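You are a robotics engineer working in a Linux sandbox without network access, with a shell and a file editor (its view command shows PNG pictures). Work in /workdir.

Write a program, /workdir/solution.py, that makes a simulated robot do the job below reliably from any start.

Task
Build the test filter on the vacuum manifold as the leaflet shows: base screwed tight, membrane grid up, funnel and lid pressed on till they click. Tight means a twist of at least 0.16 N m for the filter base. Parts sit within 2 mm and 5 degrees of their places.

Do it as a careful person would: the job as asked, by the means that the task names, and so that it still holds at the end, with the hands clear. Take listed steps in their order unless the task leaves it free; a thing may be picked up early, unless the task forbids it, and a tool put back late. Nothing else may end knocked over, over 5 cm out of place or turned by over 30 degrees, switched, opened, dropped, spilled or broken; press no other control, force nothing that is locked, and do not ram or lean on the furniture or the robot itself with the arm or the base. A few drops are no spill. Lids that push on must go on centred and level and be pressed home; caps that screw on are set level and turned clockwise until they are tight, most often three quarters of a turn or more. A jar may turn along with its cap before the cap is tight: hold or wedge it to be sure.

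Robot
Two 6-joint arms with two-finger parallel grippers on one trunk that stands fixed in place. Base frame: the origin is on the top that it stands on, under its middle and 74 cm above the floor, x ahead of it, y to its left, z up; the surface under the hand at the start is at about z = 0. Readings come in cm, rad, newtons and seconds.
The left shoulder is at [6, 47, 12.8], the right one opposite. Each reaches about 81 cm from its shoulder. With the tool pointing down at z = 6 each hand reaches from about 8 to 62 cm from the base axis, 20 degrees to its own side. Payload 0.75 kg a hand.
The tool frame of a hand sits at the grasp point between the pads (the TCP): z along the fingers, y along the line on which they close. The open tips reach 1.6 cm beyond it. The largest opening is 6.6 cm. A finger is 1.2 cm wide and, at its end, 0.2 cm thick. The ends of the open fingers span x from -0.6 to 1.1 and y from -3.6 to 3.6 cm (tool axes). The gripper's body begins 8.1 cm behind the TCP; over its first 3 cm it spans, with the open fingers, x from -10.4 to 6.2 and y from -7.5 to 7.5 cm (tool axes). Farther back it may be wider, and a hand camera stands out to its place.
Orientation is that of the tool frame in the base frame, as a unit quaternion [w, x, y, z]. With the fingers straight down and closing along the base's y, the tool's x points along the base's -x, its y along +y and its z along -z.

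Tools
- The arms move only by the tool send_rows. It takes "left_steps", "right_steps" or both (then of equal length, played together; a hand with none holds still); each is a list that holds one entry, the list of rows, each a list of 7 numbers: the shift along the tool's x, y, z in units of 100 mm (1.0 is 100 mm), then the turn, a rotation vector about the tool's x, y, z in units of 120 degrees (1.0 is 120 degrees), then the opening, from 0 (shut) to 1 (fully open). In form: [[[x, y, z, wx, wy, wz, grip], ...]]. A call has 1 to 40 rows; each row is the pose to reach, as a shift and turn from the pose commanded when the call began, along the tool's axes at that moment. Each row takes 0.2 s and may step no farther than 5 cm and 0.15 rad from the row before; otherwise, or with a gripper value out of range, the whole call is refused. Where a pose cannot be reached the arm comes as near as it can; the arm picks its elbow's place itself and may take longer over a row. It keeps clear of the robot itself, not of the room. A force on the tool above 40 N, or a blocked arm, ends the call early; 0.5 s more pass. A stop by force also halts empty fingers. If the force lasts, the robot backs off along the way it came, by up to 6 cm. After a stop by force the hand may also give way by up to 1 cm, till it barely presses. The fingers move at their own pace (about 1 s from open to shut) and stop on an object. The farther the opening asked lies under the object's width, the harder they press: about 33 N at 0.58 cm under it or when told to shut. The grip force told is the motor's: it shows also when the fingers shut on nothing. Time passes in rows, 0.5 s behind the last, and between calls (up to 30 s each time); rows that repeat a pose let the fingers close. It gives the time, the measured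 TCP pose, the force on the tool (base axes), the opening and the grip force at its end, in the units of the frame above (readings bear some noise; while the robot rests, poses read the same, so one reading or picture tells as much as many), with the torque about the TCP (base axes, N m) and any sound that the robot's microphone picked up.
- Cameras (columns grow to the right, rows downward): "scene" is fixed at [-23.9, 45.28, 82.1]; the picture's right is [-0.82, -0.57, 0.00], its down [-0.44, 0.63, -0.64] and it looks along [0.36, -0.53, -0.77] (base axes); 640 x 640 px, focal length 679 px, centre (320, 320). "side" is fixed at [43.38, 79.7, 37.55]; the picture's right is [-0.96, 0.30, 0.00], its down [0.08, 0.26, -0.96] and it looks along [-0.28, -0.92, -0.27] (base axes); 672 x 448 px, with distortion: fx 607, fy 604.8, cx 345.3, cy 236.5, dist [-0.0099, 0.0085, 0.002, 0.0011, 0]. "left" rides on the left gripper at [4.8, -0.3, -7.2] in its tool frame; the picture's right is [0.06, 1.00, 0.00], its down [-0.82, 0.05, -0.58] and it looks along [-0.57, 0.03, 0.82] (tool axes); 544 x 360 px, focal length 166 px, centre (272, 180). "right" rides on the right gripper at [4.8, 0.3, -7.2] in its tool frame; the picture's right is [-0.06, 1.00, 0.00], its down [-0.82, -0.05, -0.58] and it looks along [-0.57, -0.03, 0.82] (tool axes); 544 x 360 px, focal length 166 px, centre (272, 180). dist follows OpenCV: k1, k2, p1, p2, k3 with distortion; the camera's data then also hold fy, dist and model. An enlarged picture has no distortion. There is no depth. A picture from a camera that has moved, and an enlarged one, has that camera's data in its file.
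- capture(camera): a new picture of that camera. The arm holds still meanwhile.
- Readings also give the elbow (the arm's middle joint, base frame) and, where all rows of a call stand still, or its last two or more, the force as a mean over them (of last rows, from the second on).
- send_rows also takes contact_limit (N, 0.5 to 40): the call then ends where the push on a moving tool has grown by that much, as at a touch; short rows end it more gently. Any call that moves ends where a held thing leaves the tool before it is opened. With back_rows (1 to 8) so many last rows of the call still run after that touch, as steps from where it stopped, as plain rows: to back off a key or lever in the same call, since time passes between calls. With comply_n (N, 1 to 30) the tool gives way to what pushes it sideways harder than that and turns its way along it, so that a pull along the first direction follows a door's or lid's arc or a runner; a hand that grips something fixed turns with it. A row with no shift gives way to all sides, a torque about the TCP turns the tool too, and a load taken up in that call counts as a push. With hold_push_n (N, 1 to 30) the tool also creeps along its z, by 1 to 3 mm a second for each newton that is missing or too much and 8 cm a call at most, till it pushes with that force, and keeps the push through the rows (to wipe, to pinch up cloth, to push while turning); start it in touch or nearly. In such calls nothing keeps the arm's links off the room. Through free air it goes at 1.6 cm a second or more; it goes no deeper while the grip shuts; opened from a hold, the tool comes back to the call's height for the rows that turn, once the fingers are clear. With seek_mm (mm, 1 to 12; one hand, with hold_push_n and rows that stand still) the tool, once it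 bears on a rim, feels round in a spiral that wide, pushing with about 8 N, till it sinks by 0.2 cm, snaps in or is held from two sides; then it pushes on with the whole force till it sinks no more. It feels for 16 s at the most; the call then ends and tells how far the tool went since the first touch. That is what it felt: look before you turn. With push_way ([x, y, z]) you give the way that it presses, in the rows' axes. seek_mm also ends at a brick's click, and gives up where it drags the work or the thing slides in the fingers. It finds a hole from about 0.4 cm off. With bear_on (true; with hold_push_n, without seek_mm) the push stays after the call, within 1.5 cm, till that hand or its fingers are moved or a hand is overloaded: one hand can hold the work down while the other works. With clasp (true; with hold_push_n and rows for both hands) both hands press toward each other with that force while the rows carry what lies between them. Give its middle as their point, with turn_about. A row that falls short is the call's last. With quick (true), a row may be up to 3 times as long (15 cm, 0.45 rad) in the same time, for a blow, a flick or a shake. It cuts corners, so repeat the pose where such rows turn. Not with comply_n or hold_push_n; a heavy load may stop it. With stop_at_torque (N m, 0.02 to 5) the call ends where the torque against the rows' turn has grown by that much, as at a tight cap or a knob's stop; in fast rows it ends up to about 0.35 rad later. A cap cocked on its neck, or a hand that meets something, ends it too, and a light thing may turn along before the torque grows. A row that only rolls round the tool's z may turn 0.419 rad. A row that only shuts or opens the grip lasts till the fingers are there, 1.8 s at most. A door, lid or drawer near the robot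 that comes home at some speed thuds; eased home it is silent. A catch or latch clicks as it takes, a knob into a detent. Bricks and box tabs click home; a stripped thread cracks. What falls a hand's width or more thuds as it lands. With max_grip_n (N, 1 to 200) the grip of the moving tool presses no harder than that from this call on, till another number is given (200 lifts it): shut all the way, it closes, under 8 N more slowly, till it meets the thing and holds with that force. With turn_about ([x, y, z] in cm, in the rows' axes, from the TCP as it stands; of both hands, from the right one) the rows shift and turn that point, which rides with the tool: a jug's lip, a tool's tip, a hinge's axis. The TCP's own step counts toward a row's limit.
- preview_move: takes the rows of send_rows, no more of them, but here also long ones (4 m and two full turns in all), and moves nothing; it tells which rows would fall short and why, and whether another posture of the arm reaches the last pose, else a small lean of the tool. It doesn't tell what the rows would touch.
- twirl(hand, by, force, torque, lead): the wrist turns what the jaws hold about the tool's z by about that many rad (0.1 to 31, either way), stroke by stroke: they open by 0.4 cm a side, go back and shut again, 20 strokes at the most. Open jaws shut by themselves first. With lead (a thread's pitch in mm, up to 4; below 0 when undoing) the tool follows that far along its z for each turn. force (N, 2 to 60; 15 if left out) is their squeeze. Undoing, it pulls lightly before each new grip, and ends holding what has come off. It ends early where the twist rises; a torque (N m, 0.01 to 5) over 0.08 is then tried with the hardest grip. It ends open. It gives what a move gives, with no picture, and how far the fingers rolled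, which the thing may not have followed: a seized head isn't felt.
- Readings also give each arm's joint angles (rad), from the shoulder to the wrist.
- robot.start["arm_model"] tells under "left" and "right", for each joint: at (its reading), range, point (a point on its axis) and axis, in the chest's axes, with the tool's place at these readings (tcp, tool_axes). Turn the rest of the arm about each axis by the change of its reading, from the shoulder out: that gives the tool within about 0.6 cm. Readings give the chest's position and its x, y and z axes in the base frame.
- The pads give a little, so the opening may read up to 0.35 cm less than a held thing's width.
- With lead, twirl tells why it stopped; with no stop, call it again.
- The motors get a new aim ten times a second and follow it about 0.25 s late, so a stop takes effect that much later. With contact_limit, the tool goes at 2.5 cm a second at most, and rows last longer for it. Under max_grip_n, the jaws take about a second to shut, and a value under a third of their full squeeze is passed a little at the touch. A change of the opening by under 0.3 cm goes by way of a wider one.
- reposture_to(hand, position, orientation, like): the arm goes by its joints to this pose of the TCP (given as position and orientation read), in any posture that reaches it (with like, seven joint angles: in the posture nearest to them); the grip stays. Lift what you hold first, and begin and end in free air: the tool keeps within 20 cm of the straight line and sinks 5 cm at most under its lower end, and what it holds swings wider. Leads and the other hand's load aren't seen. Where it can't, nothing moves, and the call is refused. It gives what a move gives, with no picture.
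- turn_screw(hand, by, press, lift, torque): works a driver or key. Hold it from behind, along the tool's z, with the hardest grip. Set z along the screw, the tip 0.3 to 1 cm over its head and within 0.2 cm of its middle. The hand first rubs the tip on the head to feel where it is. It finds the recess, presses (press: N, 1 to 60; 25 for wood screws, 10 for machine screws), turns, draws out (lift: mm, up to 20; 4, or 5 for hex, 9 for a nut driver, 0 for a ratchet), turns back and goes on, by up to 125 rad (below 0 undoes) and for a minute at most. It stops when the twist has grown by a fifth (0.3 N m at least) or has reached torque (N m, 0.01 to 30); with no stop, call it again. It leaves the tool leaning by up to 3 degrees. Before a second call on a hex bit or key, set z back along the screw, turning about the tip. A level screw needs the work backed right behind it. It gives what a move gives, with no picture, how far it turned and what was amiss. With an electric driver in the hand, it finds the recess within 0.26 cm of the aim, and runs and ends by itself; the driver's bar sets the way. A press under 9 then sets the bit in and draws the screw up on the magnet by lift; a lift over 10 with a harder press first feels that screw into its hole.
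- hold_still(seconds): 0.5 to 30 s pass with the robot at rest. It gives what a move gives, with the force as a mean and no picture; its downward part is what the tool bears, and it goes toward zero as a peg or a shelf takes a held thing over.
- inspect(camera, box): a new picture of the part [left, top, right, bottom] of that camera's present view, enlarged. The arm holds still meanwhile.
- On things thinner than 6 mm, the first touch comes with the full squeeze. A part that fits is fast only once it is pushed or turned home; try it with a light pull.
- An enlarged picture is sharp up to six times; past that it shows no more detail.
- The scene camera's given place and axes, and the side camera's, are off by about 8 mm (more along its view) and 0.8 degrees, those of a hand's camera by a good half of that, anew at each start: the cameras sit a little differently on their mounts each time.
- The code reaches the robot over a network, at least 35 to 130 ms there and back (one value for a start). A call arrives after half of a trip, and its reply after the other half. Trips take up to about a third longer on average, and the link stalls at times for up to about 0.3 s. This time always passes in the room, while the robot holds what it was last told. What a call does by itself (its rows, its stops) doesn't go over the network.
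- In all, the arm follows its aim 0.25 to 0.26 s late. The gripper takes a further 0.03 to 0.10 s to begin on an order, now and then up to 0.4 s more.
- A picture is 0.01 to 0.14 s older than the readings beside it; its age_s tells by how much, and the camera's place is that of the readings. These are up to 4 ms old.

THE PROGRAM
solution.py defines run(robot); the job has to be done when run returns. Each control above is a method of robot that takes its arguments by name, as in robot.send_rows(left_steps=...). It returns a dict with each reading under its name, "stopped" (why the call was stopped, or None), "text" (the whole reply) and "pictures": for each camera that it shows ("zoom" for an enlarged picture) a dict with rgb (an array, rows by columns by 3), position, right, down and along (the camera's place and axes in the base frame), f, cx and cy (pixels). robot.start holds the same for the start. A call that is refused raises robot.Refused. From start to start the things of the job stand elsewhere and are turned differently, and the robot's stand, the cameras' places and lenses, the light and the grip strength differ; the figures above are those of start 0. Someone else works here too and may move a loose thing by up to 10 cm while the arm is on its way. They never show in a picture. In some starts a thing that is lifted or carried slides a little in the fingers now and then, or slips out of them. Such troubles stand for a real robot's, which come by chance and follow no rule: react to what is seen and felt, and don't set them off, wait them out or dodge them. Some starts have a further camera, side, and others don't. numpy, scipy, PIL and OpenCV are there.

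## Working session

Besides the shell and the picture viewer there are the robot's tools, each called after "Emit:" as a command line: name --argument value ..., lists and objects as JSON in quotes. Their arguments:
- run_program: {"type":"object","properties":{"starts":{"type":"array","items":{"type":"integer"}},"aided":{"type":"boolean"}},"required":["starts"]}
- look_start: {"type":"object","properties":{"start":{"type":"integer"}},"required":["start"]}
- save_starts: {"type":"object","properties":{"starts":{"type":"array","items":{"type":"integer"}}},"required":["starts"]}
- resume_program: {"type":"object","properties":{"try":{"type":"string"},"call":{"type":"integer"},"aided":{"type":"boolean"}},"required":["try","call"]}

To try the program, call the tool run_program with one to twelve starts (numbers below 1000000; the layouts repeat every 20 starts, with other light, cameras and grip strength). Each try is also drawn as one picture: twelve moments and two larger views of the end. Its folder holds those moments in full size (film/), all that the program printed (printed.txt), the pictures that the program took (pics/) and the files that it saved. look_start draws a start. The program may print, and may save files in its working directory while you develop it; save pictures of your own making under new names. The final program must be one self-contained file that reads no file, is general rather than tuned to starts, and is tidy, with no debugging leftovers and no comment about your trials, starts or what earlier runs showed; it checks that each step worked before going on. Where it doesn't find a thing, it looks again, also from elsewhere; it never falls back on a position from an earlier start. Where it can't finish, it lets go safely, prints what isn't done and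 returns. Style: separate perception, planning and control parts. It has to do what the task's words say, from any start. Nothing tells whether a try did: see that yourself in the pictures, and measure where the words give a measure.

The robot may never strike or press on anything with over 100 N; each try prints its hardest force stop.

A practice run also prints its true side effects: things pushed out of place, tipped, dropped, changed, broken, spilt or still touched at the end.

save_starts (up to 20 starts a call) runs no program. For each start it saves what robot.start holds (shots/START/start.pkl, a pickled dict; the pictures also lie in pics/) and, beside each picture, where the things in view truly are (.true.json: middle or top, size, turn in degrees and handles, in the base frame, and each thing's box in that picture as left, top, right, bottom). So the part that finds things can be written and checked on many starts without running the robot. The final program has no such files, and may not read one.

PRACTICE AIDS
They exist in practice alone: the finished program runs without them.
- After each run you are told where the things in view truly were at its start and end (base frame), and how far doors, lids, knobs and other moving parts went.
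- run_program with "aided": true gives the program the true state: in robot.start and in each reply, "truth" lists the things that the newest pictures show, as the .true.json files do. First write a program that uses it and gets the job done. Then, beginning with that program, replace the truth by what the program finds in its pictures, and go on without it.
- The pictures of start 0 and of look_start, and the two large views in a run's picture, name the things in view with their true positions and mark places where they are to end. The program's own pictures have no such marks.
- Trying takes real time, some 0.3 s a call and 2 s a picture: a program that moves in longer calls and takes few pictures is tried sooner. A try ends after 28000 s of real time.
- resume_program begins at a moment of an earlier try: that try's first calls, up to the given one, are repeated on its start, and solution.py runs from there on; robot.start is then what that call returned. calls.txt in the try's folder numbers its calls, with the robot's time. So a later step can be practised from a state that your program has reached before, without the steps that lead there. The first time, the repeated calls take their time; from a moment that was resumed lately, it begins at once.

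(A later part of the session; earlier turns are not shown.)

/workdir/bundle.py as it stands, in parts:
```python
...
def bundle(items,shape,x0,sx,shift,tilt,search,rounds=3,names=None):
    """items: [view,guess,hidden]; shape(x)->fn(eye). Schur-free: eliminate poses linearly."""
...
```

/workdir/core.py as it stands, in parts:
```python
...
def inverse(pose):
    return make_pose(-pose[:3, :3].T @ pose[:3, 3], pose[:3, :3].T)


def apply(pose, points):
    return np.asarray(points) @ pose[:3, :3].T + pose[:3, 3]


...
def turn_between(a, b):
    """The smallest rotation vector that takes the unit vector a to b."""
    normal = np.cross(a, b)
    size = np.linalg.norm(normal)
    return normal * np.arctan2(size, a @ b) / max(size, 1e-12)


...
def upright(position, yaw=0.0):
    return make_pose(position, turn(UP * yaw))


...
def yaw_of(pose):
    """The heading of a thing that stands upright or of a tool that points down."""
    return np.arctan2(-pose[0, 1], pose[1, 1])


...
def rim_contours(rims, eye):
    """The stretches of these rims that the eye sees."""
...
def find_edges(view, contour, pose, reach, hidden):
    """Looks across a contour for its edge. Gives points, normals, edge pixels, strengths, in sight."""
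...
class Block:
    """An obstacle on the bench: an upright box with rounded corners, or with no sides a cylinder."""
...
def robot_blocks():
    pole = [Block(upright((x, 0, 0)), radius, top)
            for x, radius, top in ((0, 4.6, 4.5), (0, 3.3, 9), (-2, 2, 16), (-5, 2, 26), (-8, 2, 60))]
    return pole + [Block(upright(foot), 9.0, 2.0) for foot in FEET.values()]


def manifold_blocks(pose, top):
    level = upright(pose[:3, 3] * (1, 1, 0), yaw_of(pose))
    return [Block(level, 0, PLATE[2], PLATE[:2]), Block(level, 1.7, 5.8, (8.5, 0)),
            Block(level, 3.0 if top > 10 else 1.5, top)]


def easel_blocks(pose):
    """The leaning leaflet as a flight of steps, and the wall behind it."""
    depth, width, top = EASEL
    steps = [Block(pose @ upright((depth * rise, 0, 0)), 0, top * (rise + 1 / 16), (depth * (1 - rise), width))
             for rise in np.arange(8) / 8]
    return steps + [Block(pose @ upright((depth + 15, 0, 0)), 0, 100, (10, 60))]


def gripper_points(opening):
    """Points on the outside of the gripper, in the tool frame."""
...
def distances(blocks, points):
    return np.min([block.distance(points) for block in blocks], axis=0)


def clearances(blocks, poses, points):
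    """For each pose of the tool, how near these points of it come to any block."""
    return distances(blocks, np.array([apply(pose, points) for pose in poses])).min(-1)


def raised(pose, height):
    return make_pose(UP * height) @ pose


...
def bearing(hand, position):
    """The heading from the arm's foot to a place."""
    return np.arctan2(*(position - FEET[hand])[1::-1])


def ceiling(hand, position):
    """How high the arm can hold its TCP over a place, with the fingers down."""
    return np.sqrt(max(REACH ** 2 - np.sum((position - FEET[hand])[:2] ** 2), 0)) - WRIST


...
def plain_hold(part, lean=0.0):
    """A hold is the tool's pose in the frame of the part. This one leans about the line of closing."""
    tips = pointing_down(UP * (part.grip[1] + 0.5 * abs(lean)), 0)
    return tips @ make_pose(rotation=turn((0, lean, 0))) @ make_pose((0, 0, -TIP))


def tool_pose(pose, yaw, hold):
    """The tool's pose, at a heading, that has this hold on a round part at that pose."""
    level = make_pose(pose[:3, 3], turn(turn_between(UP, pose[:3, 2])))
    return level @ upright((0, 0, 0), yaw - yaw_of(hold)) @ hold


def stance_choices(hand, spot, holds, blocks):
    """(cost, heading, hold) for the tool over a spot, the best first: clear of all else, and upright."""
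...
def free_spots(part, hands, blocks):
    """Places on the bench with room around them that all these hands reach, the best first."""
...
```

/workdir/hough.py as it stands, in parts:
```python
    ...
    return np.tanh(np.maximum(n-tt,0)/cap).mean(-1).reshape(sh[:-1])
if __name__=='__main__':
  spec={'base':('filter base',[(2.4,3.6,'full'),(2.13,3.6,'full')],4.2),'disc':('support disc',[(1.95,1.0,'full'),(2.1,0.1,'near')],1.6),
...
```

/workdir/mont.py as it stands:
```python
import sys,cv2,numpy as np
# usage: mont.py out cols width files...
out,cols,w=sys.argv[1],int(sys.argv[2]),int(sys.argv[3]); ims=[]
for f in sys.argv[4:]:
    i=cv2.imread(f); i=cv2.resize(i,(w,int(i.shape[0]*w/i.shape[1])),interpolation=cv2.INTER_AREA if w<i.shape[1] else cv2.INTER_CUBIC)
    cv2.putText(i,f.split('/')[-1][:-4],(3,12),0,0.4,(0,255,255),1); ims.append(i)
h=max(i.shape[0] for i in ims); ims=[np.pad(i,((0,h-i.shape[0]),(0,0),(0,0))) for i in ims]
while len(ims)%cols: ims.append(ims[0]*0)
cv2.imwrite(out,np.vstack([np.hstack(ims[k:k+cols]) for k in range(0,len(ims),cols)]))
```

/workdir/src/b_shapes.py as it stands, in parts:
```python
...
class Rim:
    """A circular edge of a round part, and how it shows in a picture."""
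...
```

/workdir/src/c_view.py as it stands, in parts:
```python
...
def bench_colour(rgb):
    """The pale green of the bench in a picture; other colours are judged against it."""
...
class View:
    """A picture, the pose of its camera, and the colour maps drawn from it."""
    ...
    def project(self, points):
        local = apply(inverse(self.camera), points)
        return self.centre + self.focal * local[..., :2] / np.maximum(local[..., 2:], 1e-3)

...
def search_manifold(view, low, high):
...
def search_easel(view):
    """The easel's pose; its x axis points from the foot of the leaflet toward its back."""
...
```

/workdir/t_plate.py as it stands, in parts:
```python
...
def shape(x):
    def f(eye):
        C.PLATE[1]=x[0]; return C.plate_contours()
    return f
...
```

```bash
cd /workdir; grep -h twirl runs/01[012]_start*/log.txt | cut -c1-230; python3 - <<'E'
import pickle
s=pickle.load(open('shots/0/start.pkl','rb'))
for h in('left','right'):
    m=s['arm_model'][h]
    print(h,{k:(v if k!='joints' else [(j['range']) for j in v]) for k,v in m.items()} if isinstance(m,dict) else m)
E
ls runs/012_start7/ | grep funnel | grep jpg | head -20; python3 mont.py tmp/m.jpg 2 950 runs/012_start7/f045_funnel_pick.jpg runs/012_start7/f046_funnel_grasp.jpg runs/012_start7/f047_funnel_grasp.jpg runs/012_start7/f054_funnel_pick.jpg; cat bundle.py | head -70
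```

```text
[79] twirl {'hand': 'right', 'by': 12.0, 'force': 15, 'torque': 0.25, 'lead': 2.0} | None ['fingers rolled: 5.201', 'strokes: 4'] [17.68, -4.29, 10.87] [1.9, 5.1, 2.5] [-0.26, 0.15, -0.03] 6.6 0.1
[84] twirl {'hand': 'right', 'by': 12.0, 'force': 15, 'torque': 0.25, 'lead': 2.0} | the jaws are shut, and hold nothing ['fingers rolled: 0.0', 'strokes: 0', 'stopped: the jaws are shut, and hold nothing'] [17.74, 5.24, 10.58] [0
[51] twirl {'hand': 'right', 'by': 12.0, 'force': 15, 'torque': 0.25, 'lead': 3.0} | None ['fingers rolled: 3.944', 'strokes: 4'] [17.56, -4.17, 9.7] [-0.6, 2.7, 4.4] [-0.29, 0.04, 0.04] 6.6
[87] twirl {'hand': 'right', 'by': 12.0, 'force': 15, 'torque': 0.25, 'lead': 3.0} | the arm has no room for the strokes ['fingers rolled: 1.1', 'strokes: 4'] [18.04, 5.26, 11.14] [1.6, 10.0, 10.5] [-0.35, -0.23, 0.03] 5.69
[64] twirl {'hand': 'left', 'by': 12.0, 'force': 15, 'torque': 0.25, 'lead': 3.0} | None ['fingers rolled: 7.802', 'strokes: 5'] [12.15, 4.85, 10.34] [0.4, -1.1, 0.8] [0.26, -0.03, 0.02] 6.6
left {'at': [0.89884, 0.27489, 0.0, 1.13499, -0.00052, 1.74428, 0.89727], 'range': [[-3.05433, 3.05433], [-1.81514, 1.22173], [0.0, 0.0], [0.03491, 3.10669], [-3.05433, 3.05433], [-1.8326, 2.19911], [-3.05433, 3.05433]], 'point': [[6.0, 47.0, -4.8], [6.0, 47.0, 0.0], [6.0, 47.0, 0.0], [14.64, 36.14, 27.26], [26.93, 20.69, 30.47], [33.07, 12.97, 32.07], [33.0, 13.07, 21.59]], 'axis': [[0.0, 0.0, -1.0], [0.7826, 0.6226, 0.0], [0.0, 0.0, 0.0], [0.7826, 0.6226, 0.0], [-0.6145, 0.7724, -0.1602], [0.7825, 0.6226, 0.0005], [0.0074, -0.0101, 0.9999]], 'slides': [False, False, False, False, False, False, False], 'tcp': [32.93, 13.17, 12.09], 'tool_axes': [[-1.0, 0.0006, 0.0066], [0.0007, 0.9999, 0.0101], [-0.0066, 0.0101, -0.9999]]}
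right {'at': [0.8875, 0.20193, 0.0, 1.23971, 0.00105, 1.71234, 0.88523], 'range': [[-3.05433, 3.05433], [-1.81514, 1.22173], [0.0, 0.0], [0.03491, 3.10669], [-3.05433, 3.05433], [-1.8326, 2.19911], [-3.05433, 3.05433]], 'point': [[6.0, -47.0, -4.8], [6.0, -47.0, 0.0], [6.0, -47.0, 0.0], [13.48, -37.81, 28.2], [26.0, -22.43, 30.77], [32.26, -14.74, 32.06], [32.17, -14.83, 21.59]], 'axis': [[0.0, 0.0, 1.0], [-0.7755, 0.6313, 0.0], [0.0, 0.0, 0.0], [-0.7755, 0.6313, 0.0], [0.6261, 0.7691, 0.1287], [-0.7756, 0.6312, 0.001], [-0.0087, -0.0091, -0.9999]], 'slides': [False, False, False, False, False, False, False], 'tcp': [32.1, -14.92, 12.09], 'tool_axes': [[-1.0, -0.0016, 0.0079], [-0.0017, 1.0, -0.0091], [-0.0079, -0.0091, -0.9999]]}
f043_funnel_pick.jpg
f044_funnel_grasp.jpg
f045_funnel_pick.jpg
f046_funnel_grasp.jpg
f047_funnel_grasp.jpg
f048_funnel_pick.jpg
f049_funnel_grasp.jpg
f050_funnel_grasp.jpg
f051_funnel_pick.jpg
f052_funnel_grasp.jpg
f053_funnel_grasp.jpg
f054_funnel_pick.jpg
f055_funnel_grasp.jpg
f056_funnel_grasp.jpg
from lib import *
import core as C
from scipy.optimize import least_squares
def mount(r,h):
    s=load_start(int(r.split('start')[-1])%20)[0]; return C.inverse(C.make_pose(s[h+'_position'],qmat(s[h+'_orientation'])))@C.camera_pose(s['pictures'][h])
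def bundle(items,shape,x0,sx,shift,tilt,search,rounds=3,names=None):
    """items: [view,guess,hidden]; shape(x)->fn(eye). Schur-free: eliminate poses linearly."""
    x=np.array(x0,float); sx=np.array(sx,float); poses=[i[1] for i in items]
    for it in range(rounds):
        H=np.diag(1/sx**2); g=-(x-x0)/sx**2; sup=[]
        for k,(v,g0,hid) in enumerate(items):
            hid=np.zeros(v.rgb.shape[:2],np.float32) if hid is None else hid
            f=C.fit_shape(v,shape(x),g0 if it==0 else poses[k],shift,tilt,search if it==0 else 0,hid); poses[k]=P=f.pose; sup.append(f.support)
            if f.support<0.35: continue
            eye=C.apply(C.inverse(P),v.camera[:3,3]); cs=shape(x)(eye)
            pts,n,e,st,_=(np.concatenate(a) for a in zip(*[C.find_edges(v,c,P,5,hid) for c in cs]))
            here=v.project(pts); r=((e-here)*n).sum(1); w=st/(1+(r/1.5)**2)**2/9
            sl=np.column_stack([((v.project(pts+1e-3*a)-here)*n).sum(1)*1e3 for a in np.eye(3)]); J=np.hstack([sl,np.cross(pts-P[:3,3],sl)])
            Jx=[]
            for j in range(len(x)):
                y=x.copy(); y[j]+=1e-5; q=np.vstack([c.points for c in shape(y)(eye)])
                Jx.append(((v.project(C.apply(P,q))-here)*n).sum(1)/1e-5 if len(q)==len(pts) else 0*r)
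            Jx=np.array(Jx).T; pr=np.diag(1/np.repeat([shift,tilt],3)**2); dr=np.r_[P[:3,3]-g0[:3,3],C.turn_vector(P[:3,:3]@g0[:3,:3].T)]
            A=J.T@(J*w[:,None])+pr; B=J.T@(Jx*w[:,None]); a=J.T@(w*r)-pr@dr
            H+=Jx.T@(Jx*w[:,None])-B.T@np.linalg.solve(A,B); g+=Jx.T@(w*r)-B.T@np.linalg.solve(A,a)
        x=x+np.linalg.solve(H,g)
    print('x',np.round(x,3).tolist(),'sd',np.round(np.sqrt(np.diag(np.linalg.inv(H))),3).tolist()); print('support',np.round(np.percentile(sup,[0,10,50,90]),2))
    return x,poses,sup
FING=pickle.load(open('/workdir/tmp/fing.pk','rb'))
def hand_item(r,h,n):
    d=L(f'{r}/{n}.pkl'); p=d['pic']; M=mount(r,h); cam=C.inverse(FING[r,h])@M
    v=C.View(p,C.bench_colour(L(f'{r}/wide_{h}.pkl')['pic']['rgb']),cam); T=C.camera_pose(p)@C.inverse(M)
    return v,T,C.cover(v,C.finger_bodies(6.6)),d
```

View /workdir/tmp/m.jpg

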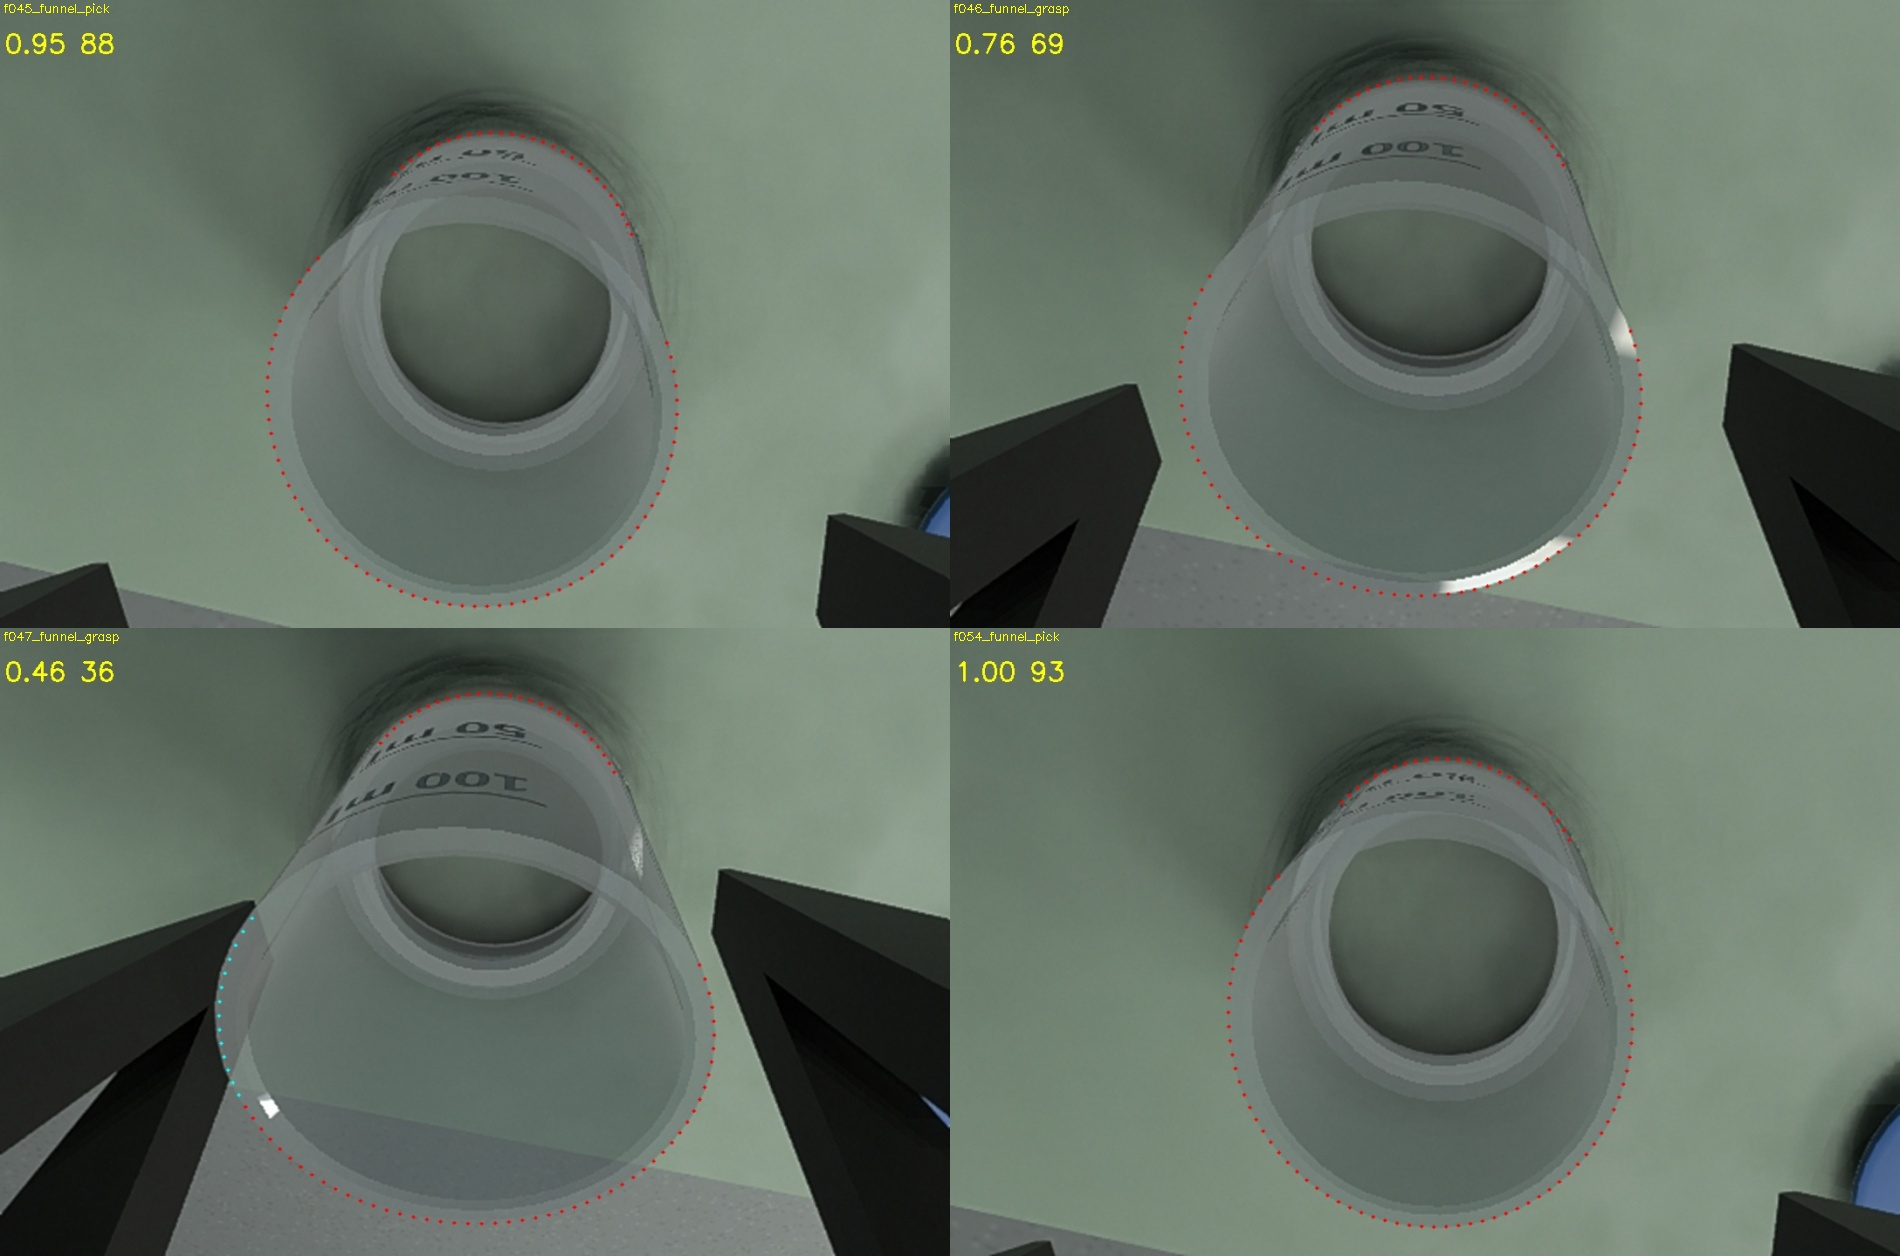

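```bash
cd /workdir; cat > t_circ.py <<'E'
import sys,pickle,cv2,numpy as np,core as C
def load(f):
    d=pickle.load(open(f,'rb')); v=C.View(d['pic'],d['bench'],d['camera']); h=v.rgb.shape[:2]
    d['hid']=np.zeros(h,np.float32) if d['hidden'] is None else np.unpackbits(d['hidden'])[:h[0]*h[1]].reshape(h).astype(np.float32)
    return v,d
def show(v,pose,circles,out,k=3,stretch=True):
    g=v.rgb[:,:,::-1].astype(np.float32)
    if stretch:
        lo,hi=np.percentile(g[g.mean(2)>50],[1,99]); g=np.clip((g-lo)/(hi-lo)*235+10,0,255)
    img=cv2.resize(g.astype(np.uint8),None,fx=k,fy=k,interpolation=cv2.INTER_CUBIC)
    cols=[(0,0,255),(0,255,0),(255,0,0),(0,255,255),(255,0,255),(255,255,0),(0,128,255),(255,255,255)]
    for i,(r,z) in enumerate(circles):
        a=np.linspace(0,2*np.pi,40,endpoint=False)+i*.02
        for u in v.project(C.apply(pose,np.c_[r*np.cos(a),r*np.sin(a),z+0*a])):
            cv2.circle(img,tuple(int(x) for x in np.round(((u+.5)*k-.5)*16)),28,cols[i%8],-1,cv2.LINE_AA,4)
        cv2.putText(img,f'{r} {z}',(5,25+25*i),0,.8,cols[i%8],2)
    cv2.imwrite(out,img)
if __name__=='__main__':
    v,d=load(sys.argv[1]); show(v,d['pose'],eval(sys.argv[2]),'tmp/m.jpg')
E
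python3 t_circ.py runs/012_start7/f046_funnel_grasp.pk "[(2.85,7.5),(2.55,7.5),(2.15,1.9),(2.15,1.4),(2.55,1.9),(2.5,0)]"; python3 -c "
import json
for t in json.load(open('shots/7/pics/000_scene.true.json')): print(t)" 2>/dev/null | cut -c1-300; ls shots/7 shots/7/pics
```

```text
time_s
things
shots/7:
pics
start.pkl

shots/7/pics:
000_left.json
000_left.png
000_left.true.json
000_right.json
000_right.png
000_right.true.json
000_scene.json
000_scene.png
000_scene.true.json
000_side.json
000_side.png
000_side.true.json
```

View /workdir/tmp/m.jpg

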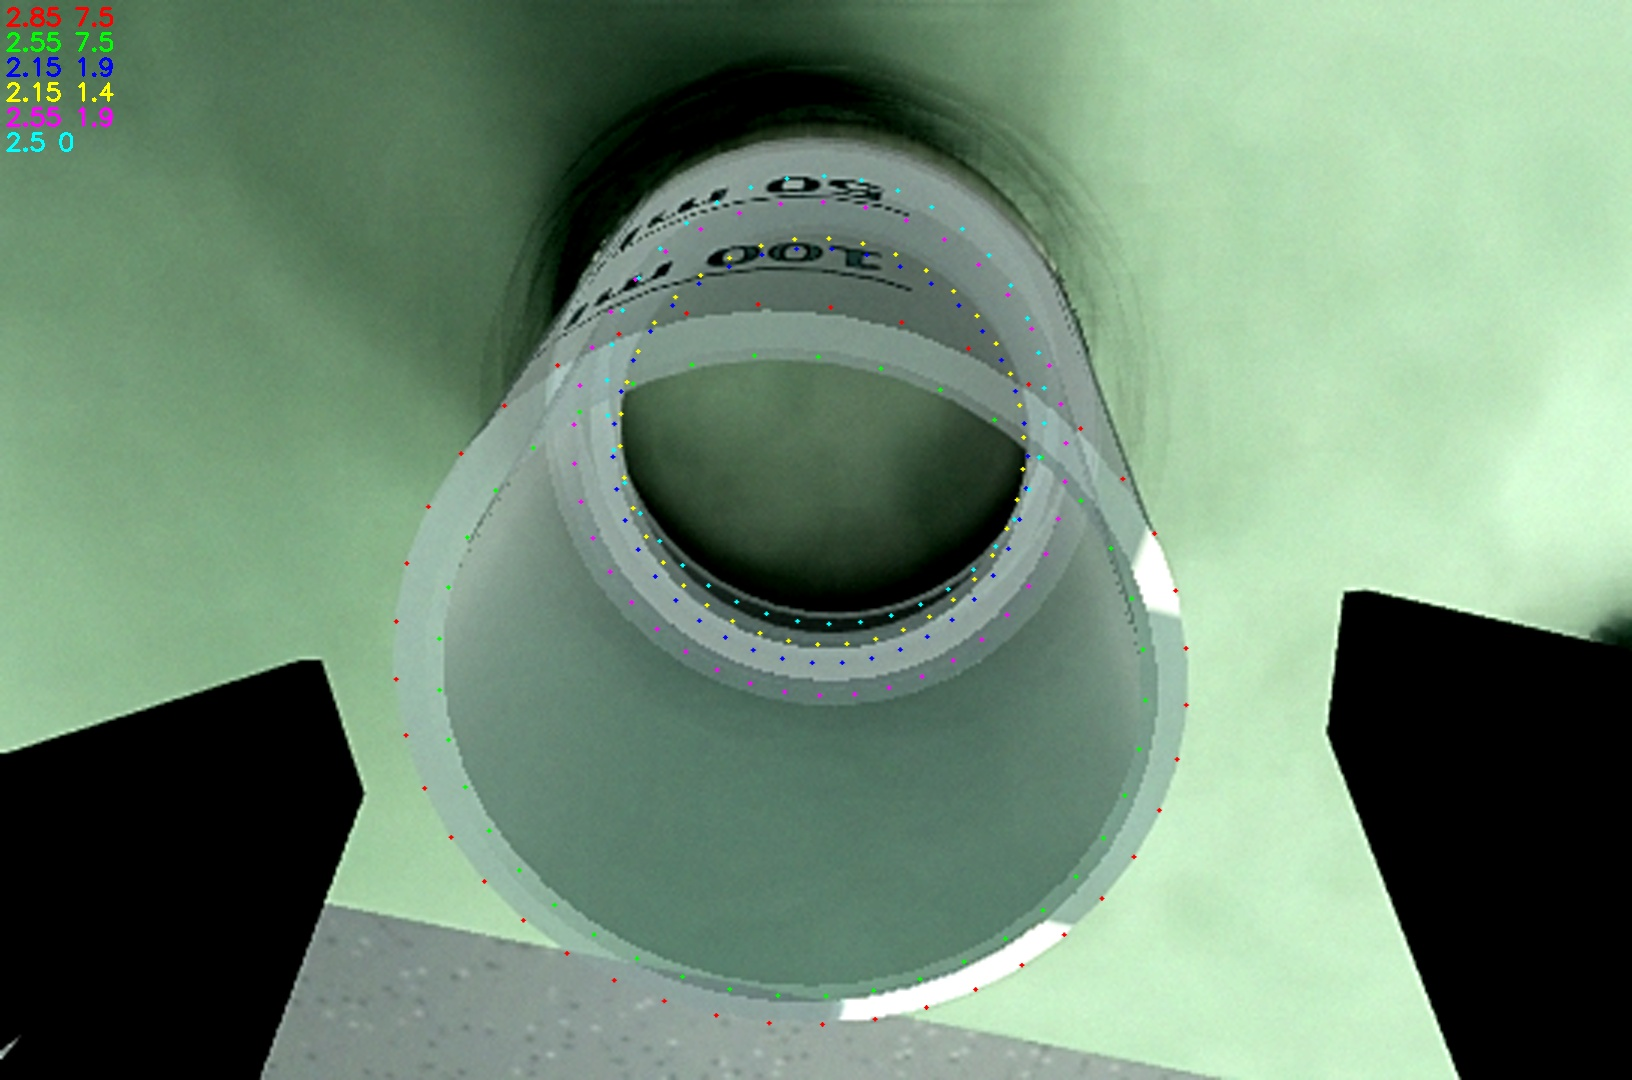

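```bash
cd /workdir; cat > t_rims.py <<'E'
"""bundle-calibrates the rims of a part over saved fits"""
import sys,glob,dataclasses as D,numpy as np,core as C
from t_circ import load,show
from bundle import bundle
def calibrate(files,rims,free,rounds=4,shift=.5,tilt=.1):
    items=[]
    for f in files:
        v,d=load(f); items.append([v,d['pose'],d['hid']])
    x0=[q for r in rims for q in(r.radius,r.height)]; sx=[q for f in free for q in f]
    mk=lambda x:[D.replace(r,radius=x[2*i],height=x[2*i+1]) for i,r in enumerate(rims)]
    x,poses,sup=bundle(items,lambda x:(lambda eye:C.rim_contours(mk(x),eye)),x0,sx,shift,tilt,0,rounds)
    per=np.zeros((len(rims),2))
    for (v,_,h),P in zip(items,poses):
        eye=C.apply(C.inverse(P),v.camera[:3,3])
        for i,r in enumerate(mk(x)):
            for c in C.rim_contours([r],eye):
                p,n,e,st,vis=C.find_edges(v,c,P,2.5,h); er=((e-v.project(p))*n).sum(1); per[i]+=((vis&(st>.2)&(abs(er)<1.5)).sum(),vis.sum())
    for r,p in zip(mk(x),per): print('  Rim(%.3f, %.3f, %r, %r, %d, %s)'%(r.radius,r.height,r.side,r.channel,r.inside,r.outline),'%.2f'%(p[0]/max(p[1],1)))
    return mk(x),items,poses,sup
E
cat > tmp/a.py <<'E'
import sys; sys.path.insert(0,'/workdir')
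from t_rims import *
R=C.Rim; e=1e-4
fs=sorted(glob.glob('runs/012_start7/f04[3-9]_funnel*.pk'))
rims=[R(2.85,7.5,'far','haze',1,True),R(2.9,0,'near','haze',1,True),R(2.85,7.5,'near','light',1),R(2.5,7.35,'near','light',-1),R(2.63,7.5,'far','light',-1),R(2.15,1.45,'far','light',-1),R(2.5,1.45,'far','light',1),R(2.55,2.2,'far','light',1)]
free=[(e,e),(.1,e),(e,e),(.1,.2),(.1,e),(.1,.3),(.1,.3),(.1,.3)]
rims,items,poses,sup=calibrate(fs,rims,free)
for P in poses: print(P[:3,3].round(2),np.degrees(C.turn_between(C.UP,P[:3,2])).round(1))
show(items[3][0],poses[3],[(round(r.radius,2),round(r.height,2)) for r in rims],'tmp/m.jpg')
E
python3 tmp/a.py
```

```text
x [2.85, 7.5, 2.87, 0.0, 2.85, 7.5, 2.528, 7.398, 2.634, 7.5, 2.147, 1.603, 2.539, 1.64, 2.528, 2.312] sd [0.0, 0.0, 0.025, 0.0, 0.0, 0.0, 0.019, 0.084, 0.008, 0.0, 0.016, 0.084, 0.027, 0.092, 0.043, 0.117]
support [0.55 0.6  0.64 0.68]
  Rim(2.850, 7.500, 'far', 'haze', 1, True) 0.82
  Rim(2.870, 0.000, 'near', 'haze', 1, True) 0.72
  Rim(2.850, 7.500, 'near', 'light', 1, False) 0.79
  Rim(2.528, 7.398, 'near', 'light', -1, False) 0.58
  Rim(2.634, 7.500, 'far', 'light', -1, False) 0.61
  Rim(2.147, 1.603, 'far', 'light', -1, False) 0.84
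  Rim(2.539, 1.640, 'far', 'light', 1, False) 0.64
  Rim(2.528, 2.312, 'far', 'light', 1, False) 0.21
[ 27.37 -21.5    0.26] [ 1.5  1.4 -0. ]
[ 27.67 -21.6    0.21] [ 1.6  1.  -0. ]
[ 27.39 -21.55   0.26] [ 1.5  1.3 -0. ]
[ 27.68 -21.67   0.18] [ 1.5  0.9 -0. ]
[ 27.91 -21.7    0.09] [ 1.6  0.6 -0. ]
[ 27.38 -21.55   0.28] [ 1.6  1.4 -0. ]
[ 27.71 -21.65   0.16] [ 1.6  0.9 -0. ]
```

```bash
cd /workdir; python3 - <<'E'
import json
for n in range(20):
    T={}
    for c in('scene','left','right','side'):
        try:
            for t in json.load(open(f'shots/{n}/pics/000_{c}.true.json'))['things']: T[t['name'].split()[-1]]=t
        except FileNotFoundError: pass
    print(n,' '.join(f"{k}({t['centre'][0]:.0f},{t['centre'][1]:.0f}){'' if not t.get('tilt') else 'T%d'%t['tilt']}" for k,t in T.items()))
E
ls runs/012_start3/pics | grep scene | head -4; ls runs/012_start3/pics | grep -v zoom | grep png | head -30 | tr '\n' ' '
```

```text
0 disc(31,22) ring(16,-37) base(29,-19) funnel(28,1) lid(10,32) leaflet(51,-4)
1 disc(32,17) ring(6,-34) base(2,-15) funnel(20,16) lid(0,23) leaflet(44,-15)
2 disc(20,6) ring(8,22) base(18,21) funnel(8,-12) lid(22,-9)
3 disc(31,12) ring(13,-26) base(30,-10) funnel(10,32) lid(1,20) leaflet(49,-1)
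4 disc(24,40) ring(6,-9) base(20,-17) funnel(9,13) lid(16,29) leaflet(42,-2)
5 disc(2,9) ring(26,-8) base(15,-15) funnel(4,-12) lid(25,20) leaflet(47,-4)
6 disc(7,10) ring(11,-23) base(11,-7) funnel(15,16) lid(36,10) leaflet(44,-19)
7 disc(16,-33) ring(30,22) base(21,5) funnel(28,-22) lid(30,-9)
8 disc(7,-10) ring(18,-21) base(30,-32) funnel(22,22) lid(10,15) leaflet(39,2)
9 disc(9,-6) ring(10,-17) base(2,-30) funnel(16,30) lid(10,5) leaflet(43,-16)
10 disc(34,20) ring(10,-0) base(3,-20) funnel(21,19) lid(11,18) leaflet(38,-12)
11 disc(3,25) ring(16,-18) base(33,-4) funnel(3,12) lid(18,37) leaflet(50,8)
12 disc(31,9) ring(25,23) base(22,14) funnel(16,-9) lid(14,-22)
13 disc(8,7) ring(29,4) base(14,-9) funnel(27,23) lid(19,42)
14 disc(10,6) ring(19,-41) base(25,-24) funnel(12,24) lid(23,10) leaflet(46,-12)
15 disc(20,12) ring(9,-8) base(17,-22) funnel(0,30) lid(9,13) leaflet(43,7)
16 disc(28,11) ring(19,-24) base(27,-34) funnel(7,-11) lid(11,10) leaflet(44,-15)
17 disc(26,5) ring(24,14) base(5,12) funnel(20,-19) lid(20,-9)
18 disc(9,-1) ring(14,-35) base(2,-14) funnel(14,19) lid(36,29) leaflet(36,-2)
19 disc(5,-15) ring(24,11) base(15,13) funnel(23,-4) lid(31,-35)
000_scene.json
000_scene.png
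007_scene.json
007_scene.png
000_left.png 000_right.png 000_scene.png 000_side.png 002_left.png 005_right.png 007_scene.png 010_left.png 019_right.png 112_left.png 179_right.png 243_scene.png 246_scene.png 249_right.png 252_right.png 284_scene.png 287_scene.png 290_right.png 293_right.png 324_scene.png 327_scene.png 330_right.png 333_right.png 364_scene.png 367_scene.png 370_right.png 373_right.png 404_scene.png 407_scene.png 410_right.png 
```

```bash
cd /workdir; python3 mont.py tmp/m.jpg 3 640 runs/012_start3/pics/000_scene.png runs/012_start3/pics/007_scene.png runs/012_start3/pics/246_scene.png
```

```text
(no output)
```

View /workdir/tmp/m.jpg

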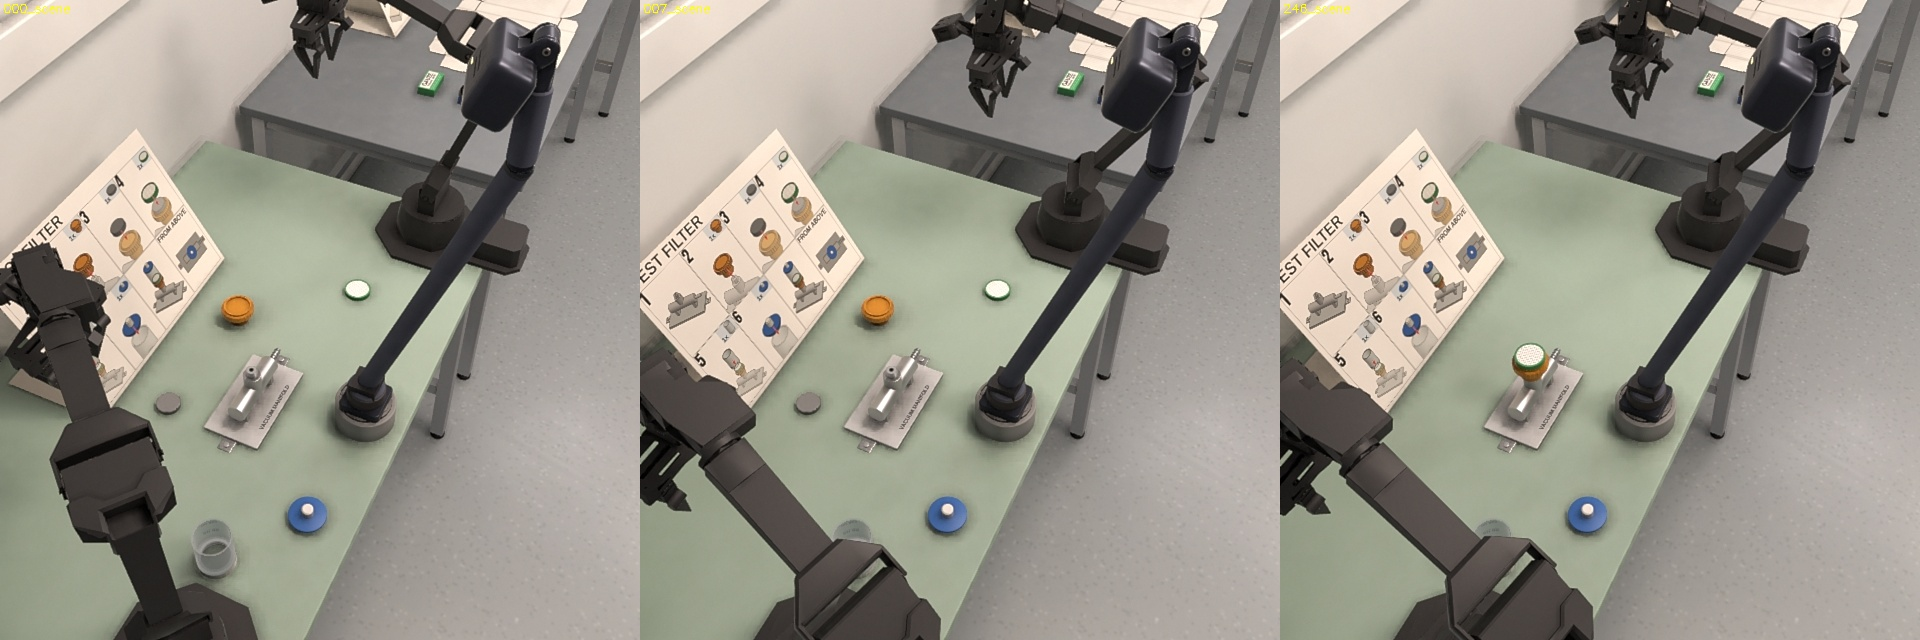

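```bash
cd /workdir; cat > tmp/a.py <<'E'
import sys; sys.path.insert(0,'/workdir')
import pickle,json,numpy as np,core as C
np.set_printoptions(precision=1,suppress=True)
for n in range(20):
    s=pickle.load(open(f'shots/{n}/start.pkl','rb')); p=s['pictures']['scene']; v=C.View(p,C.bench_colour(p['rgb']))
    sc,e=C.search_easel(v); T=[t for c in('scene','left','right') for t in json.load(open(f'shots/{n}/pics/000_{c}.true.json'))['things'] if 'leaf' in t['name']]
    sm,m=C.search_manifold(v,(6,-25),(36,25))
    print(n,'%.2f'%sc,e[:2,3],'%.0f'%np.degrees(C.yaw_of(e)),T and (T[0]['centre'],T[0]['yaw']),'man %.2f'%sm,m[:2,3],'%.0f'%np.degrees(C.yaw_of(m)),np.array(s['left_position']),np.array(s['right_position']))
    if n==0:
        B=C.easel_blocks(e); spot=np.array([37.1,23.9,0])
        for roll in range(-150,151,30):
            P=C.tool_pose(C.upright(spot),C.bearing('left',spot)+np.radians(roll),C.plain_hold(C.DISC))
            print('   ',roll,np.array([C.clearances([b],[C.raised(P,h) for h in(0,4,8)],C.gripper_points(6.6)).min() for b in B]))
E
python3 tmp/a.py; grep -c preview runs/012_start0/log.txt; grep -v preview runs/012_start0/log.txt | tail -22 | cut -c1-170 | head -12;  grep preview runs/012_start0/log.txt | head -3
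```

```text
0 0.49 [50.1 -3.6] 1 ([51.2, -4.2, 13.3], -89.0) man 0.91 [17.  -3.8] 90 [32.9 13.2 24.9] [ 32.1 -14.9  24.9]
    -150 [ 3.3  4.2  3.9  5.5  7.5  9.7 12.  14.3 20.6]
    -120 [ 3.4  3.2  2.8  4.5  6.9  9.3 11.7 14.1 20.4]
    -90 [ 3.9  3.3  3.9  5.1  6.5  8.4 10.5 12.7 19.3]
    -60 [ 5.7  4.9  3.3  4.1  6.1  8.3 10.6 12.9 19.2]
    -30 [ 7.8  6.4  3.9  3.3  4.8  7.2  9.7 12.1 19. ]
    0 [ 5.8  6.4  3.6  1.9  0.2  2.3  4.7  7.1 14.5]
    30 [ 3.9  4.9  4.6  2.9  2.4  2.7  4.4  6.6 12.9]
    60 [ 3.4  3.3  2.8  4.5  6.9  9.3 10.3 11.3 13.2]
    90 [ 3.3  3.3  3.9  5.1  6.5  8.4 10.5 12.7 16.5]
    120 [ 4.9  4.1  3.3  4.1  6.1  8.3 10.6 12.9 19.2]
    150 [ 6.8  4.   3.6  5.7  8.   9.6 11.4 13.5 19. ]
1 0.55 [ 40. -10.] -25 ([43.5, -14.8, 13.3], -103.0) man 0.87 [16. -4.] 93 [30.8 17.7 29.2] [ 32.8 -13.5  27.2]
2 0.54 [-16.1  -5.5] 180 [] man 0.89 [14.4  1.8] 90 [27.8 31.4 35.1] [ 30.  -47.   32.6]
3 0.48 [49.8 -7.4] 2 ([48.9, -1.4, 13.3], -89.0) man 0.94 [18.8  4.8] 88 [33.1 25.6 25. ] [ 30.1 -47.   32.6]
4 0.61 [40.  -3.6] 4 ([41.8, -1.8, 13.3], -88.0) man 0.86 [16.6  3.6] 88 [29.4 33.4 30.4] [ 30.  -47.   32.6]
5 0.48 [45.6 -8.1] 3 ([47.2, -4.0, 13.3], -96.0) man 0.91 [17.8  3.6] 92 [33.8 10.6 24.9] [ 32.6 -13.8  27.6]
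6 0.59 [ 43.4 -20.9] 0 ([43.6, -18.9, 13.3], -91.0) man 0.72 [18.  -5.4] 93 [33.5 11.8 24.9] [ 33.5 -11.7  24.9]
7 0.44 [-16.5  -3.6] -175 [] man 0.38 [12.6  6.4] 90 [28.9  2.4 24.8] [ 33.6 -24.8  27.4]
8 0.64 [38.1  1.6] 4 ([39.1, 2.0, 13.3], -88.0) man 0.93 [17.  -4.6] 88 [28.9  3.1 24.7] [ 30.5 -28.7  34. ]
9 0.74 [ 43.8 -15.2] -0 ([42.8, -15.9, 13.3], -90.0) man 0.88 [18.2 -4.4] 90 [39.6 47.1 27.2] [ 34.2 -28.6  27.6]
10 0.73 [ 38.5 -13.8] -10 ([38.5, -11.5, 13.3], -104.0) man 0.89 [17.6 -6.6] 92 [40.4 31.9 24.9] [ 30.  -47.   32.6]
11 0.55 [47.9 10.2] 8 ([50.1, 8.3, 13.3], -88.0) man 0.85 [16.8  6.6] 93 [26.6 32.4 35.6] [ 30.1 -47.   32.6]
12 0.40 [-16.9  -4.4] -178 [] man 0.66 [12.   5.2] 93 [28.6 20.9 29.7] [35.1 -4.9 24.7]
13 0.71 [45.2 -4.4] -6 [] man 0.91 [17.   2.8] 88 [35.9 42.4 27.8] [ 30.1 -47.   32.7]
14 0.60 [46.  -9.2] 3 ([46.3, -11.5, 13.3], -87.0) man 0.78 [18.  -3.6] 87 [28.9  3.2 24.7] [ 32.6 -26.3  25.1]
15 0.68 [43.8  6.1] 9 ([43.3, 6.9, 13.3], -79.0) man 0.83 [19.  -6.6] 88 [28.4 21.4 29.8] [35.1 -5.  24.8]
16 0.49 [ 42.6 -12.6] -5 ([43.9, -14.9, 13.3], -87.0) man 0.65 [18.  -4.8] 87 [30.1 47.  31.9] [ 31.5 -40.   32.3]
17 0.65 [-19.5  -1. ] 178 [] man 0.80 [12.   3.2] 88 [30.7 17.7 25. ] [ 27.2 -10.   28.8]
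18 0.54 [37.  -4.8] -2 ([36.4, -1.8, 13.3], -99.0) man 0.78 [19.4 -6.2] 92 [33.  12.8 24.8] [ 30.2 -18.5  24.9]
19 0.73 [-21.8  -5.1] -174 [] man 0.30 [10.6 -8.4] 88 [35.   6.1 24.7] [ 30.  -29.3  33.5]
0
[61] over left [30.4 22.8  0. ] yaw -15 lean 0 4 calls
[62] seen {'disc': [31.2, 22.3]}
[63]    f017_disc_pick sup 0.99 n 72 pos [31.13 22.52  0.17] d [-0.02  0.22  0.17] tilt [1.2 0.6] T[31.2, 22.0, 0.5] tilt0 yaw89.0
[63] grasp
[65]    settle (0.15, 0.22499999999999998) 1 err mm [0.8 1.2 0.7] deg 0.4
[66]    f018_disc_grasp sup 0.00 n 0 pos [31.13 22.52  0.17] d [0. 0. 0.] tilt [1.2 0.6] T[37.1, 23.9, 0.5] tilt0 yaw86.0
[66] !!! grasp it is not seen clearly
[66] recover
[68] ===== support disc
[69] seen {'lid': [9.6, 32.8], 'ring': [15.6, -35.6], 'funnel': [28.0, 2.0], 'disc': [43.2, -22.8]}
[72] !!! go_over no clear way down to the bench
[72] recover
```

```bash
cd /workdir; cat > t_relay.py <<'E'
import pickle,json,numpy as np,core as C
np.set_printoptions(precision=0,suppress=True)
MAN={0:(18,-5),1:(18,-5),2:(11.8,5),3:(18,5),4:(18,5),5:(18,5),6:(18,-5),7:(11.8,5),8:(18,-5),9:(18,-5),10:(18,-5),11:(18,5),12:(11.8,5),13:(18,5),14:(18,-5),15:(18,-5),16:(18,-5),17:(11.8,5),18:(18,-5),19:(11.8,-5)}
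def layout(n):
    T={t['name'].split()[-1]:t for c in('scene','left','right') for t in json.load(open(f'shots/{n}/pics/000_{c}.true.json'))['things']}
    e=T.get('leaflet'); E=C.upright((*e['centre'][:2],0),np.radians(e['yaw']+90)) if e else C.upright((45,-4,0)) if n==13 else C.upright((-18,-4,0),np.pi)
    return {p:np.array([*T[p.name.split()[-1]]['centre'][:2],0.]) for p in C.PARTS},E,C.upright((*MAN[n],0),np.pi/2)
if __name__=='__main__':
  for n in range(20):
    S,E,M=layout(n); b='left' if M[1,3]>0 else 'right'; o='right' if b=='left' else 'left'; top=9; out=[]
    for p in C.PARTS:
        s=S.pop(p); B=C.robot_blocks()+C.easel_blocks(E)+C.manifold_blocks(M,top)+[C.Block(C.upright(x),q.radius,q.height) for q,x in S.items()]
        room=lambda h,s:max([C.clearances(B,[C.raised(C.tool_pose(C.upright(s),y,H),z) for z in(0,4,8)],C.gripper_points(6.6)).min() for _,y,H in C.stance_choices(h,s,[C.plain_hold(p)],B)[:4]]+[-9])
        if C.ceiling(b,s)>p.height+6: out.append(f'{p.name.split()[-1][:4]} ok {room(b,s):.1f}')
        else:
            f=C.free_spots(p,{b,o},B)
            out.append(f'{p.name.split()[-1][:4]} {room(o,s):.1f} R'+(f'{f[0][:2]} low {C.distances(B,f[0])-p.radius:.1f} {room(o,f[0]):.1f}/{room(b,f[0]):.1f}' if f else 'NONE'))
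        top=p.seat+p.height
    print(n,b[0],' | '.join(out))
E
python3 t_relay.py
```

```text
0 r base ok 5.0 | disc 6.0 R[10.  9.] low 4.4 3.3/3.0 | ring ok 4.6 | funn ok 3.1 | lid 5.9 R[32.  0.] low 6.0 4.6/5.4
1 r base ok 5.4 | disc 3.7 R[30.  3.] low 4.9 3.6/3.7 | ring ok 3.6 | funn 7.4 R[30.  2.] low 3.8 4.9/4.9 | lid 11.0 R[30.  3.] low 4.1 4.1/4.0
2 l base ok 3.7 | disc ok -9.0 | ring ok 5.2 | funn 6.0 R[26.  2.] low 5.3 5.3/5.4 | lid 4.7 R[26.  0.] low 6.3 5.7/5.9
3 l base 5.8 R[30.  0.] low 4.6 4.2/4.2 | disc ok 3.9 | ring 9.3 R[30. -2.] low 5.1 3.6/3.8 | funn ok 6.0 | lid ok 6.2
4 l base 7.0 R[28. -4.] low 1.7 3.4/3.3 | disc ok 6.3 | ring ok 1.9 | funn ok 3.4 | lid ok 8.9
5 l base 4.0 R[30.  2.] low 4.6 3.9/4.0 | disc ok 1.1 | ring 2.8 R[30. -2.] low 4.8 3.3/3.5 | funn 3.6 R[30.  0.] low 4.5 4.4/4.4 | lid ok 3.9
6 r base ok 1.6 | disc ok 3.1 | ring ok 6.2 | funn 8.5 R[8. 8.] low 3.5 3.8/3.8 | lid 4.2 R[10.  9.] low 3.6 3.6/3.3
7 l base ok 3.0 | disc 5.8 R[26.  3.] low 7.1 5.1/5.2 | ring ok 12.2 | funn 8.5 R[26.  2.] low 5.3 5.4/5.4 | lid 11.4 R[26.  0.] low 6.3 5.7/5.9
8 r base ok 6.9 | disc ok 2.6 | ring ok 3.6 | funn 5.5 R[8. 6.] low 2.5 3.5/3.5 | lid 7.0 R[10.  9.] low 3.6 3.6/3.3
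9 r base ok 5.9 | disc ok -9.0 | ring ok 3.1 | funn 10.4 R[28.  0.] low 1.6 2.8/3.0 | lid ok 2.4
10 r base ok 8.1 | disc 4.1 R[10.  9.] low 4.4 3.1/2.9 | ring ok 0.5 | funn 6.7 R[8. 8.] low 3.5 3.8/3.8 | lid 9.7 R[10.  9.] low 3.6 3.6/3.3
11 l base 4.3 R[32.  0.] low 5.8 5.2/5.5 | disc ok 4.8 | ring 8.2 R[30. -2.] low 5.1 4.7/4.4 | funn ok 4.0 | lid ok 5.9
12 l base ok 4.2 | disc ok 9.0 | ring ok 8.7 | funn 4.3 R[26.  0.] low 6.3 5.9/5.9 | lid 10.9 R[26.  0.] low 6.3 5.7/5.9
13 l base 4.3 R[10. -9.] low 3.6 3.6/3.3 | disc ok 1.1 | ring ok 2.0 | funn ok 6.8 | lid ok 4.7
14 r base ok 5.8 | disc ok 2.5 | ring ok 4.4 | funn 13.3 R[29.  2.] low 3.1 3.6/3.8 | lid 3.6 R[10.  9.] low 3.6 3.6/3.3
15 r base ok 5.9 | disc 4.3 R[29.  0.] low 3.6 2.4/2.3 | ring ok 1.0 | funn 7.2 R[29.  0.] low 2.8 3.5/3.1 | lid 5.4 R[10.  9.] low 3.6 3.6/3.3
16 r base ok 4.9 | disc 5.0 R[28.  4.] low 2.5 3.5/3.1 | ring ok 5.0 | funn ok 3.5 | lid 4.1 R[10.  9.] low 3.6 3.6/3.3
17 l base ok 2.4 | disc ok 4.0 | ring ok 5.0 | funn 6.5 R[26.  2.] low 6.0 5.4/5.4 | lid 4.1 R[26.  0.] low 6.3 5.7/5.9
18 r base ok 4.6 | disc ok 0.7 | ring ok 4.9 | funn 11.3 R[8. 8.] low 3.5 3.8/3.8 | lid 3.3 R[10.  9.] low 3.6 3.6/3.3
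19 r base 3.9 R[32.  2.] low 4.5 4.4/4.3 | disc ok 2.1 | ring 5.7 R[22.  8.] low 3.7 3.4/3.0 | funn ok 2.8 | lid ok 14.4
```

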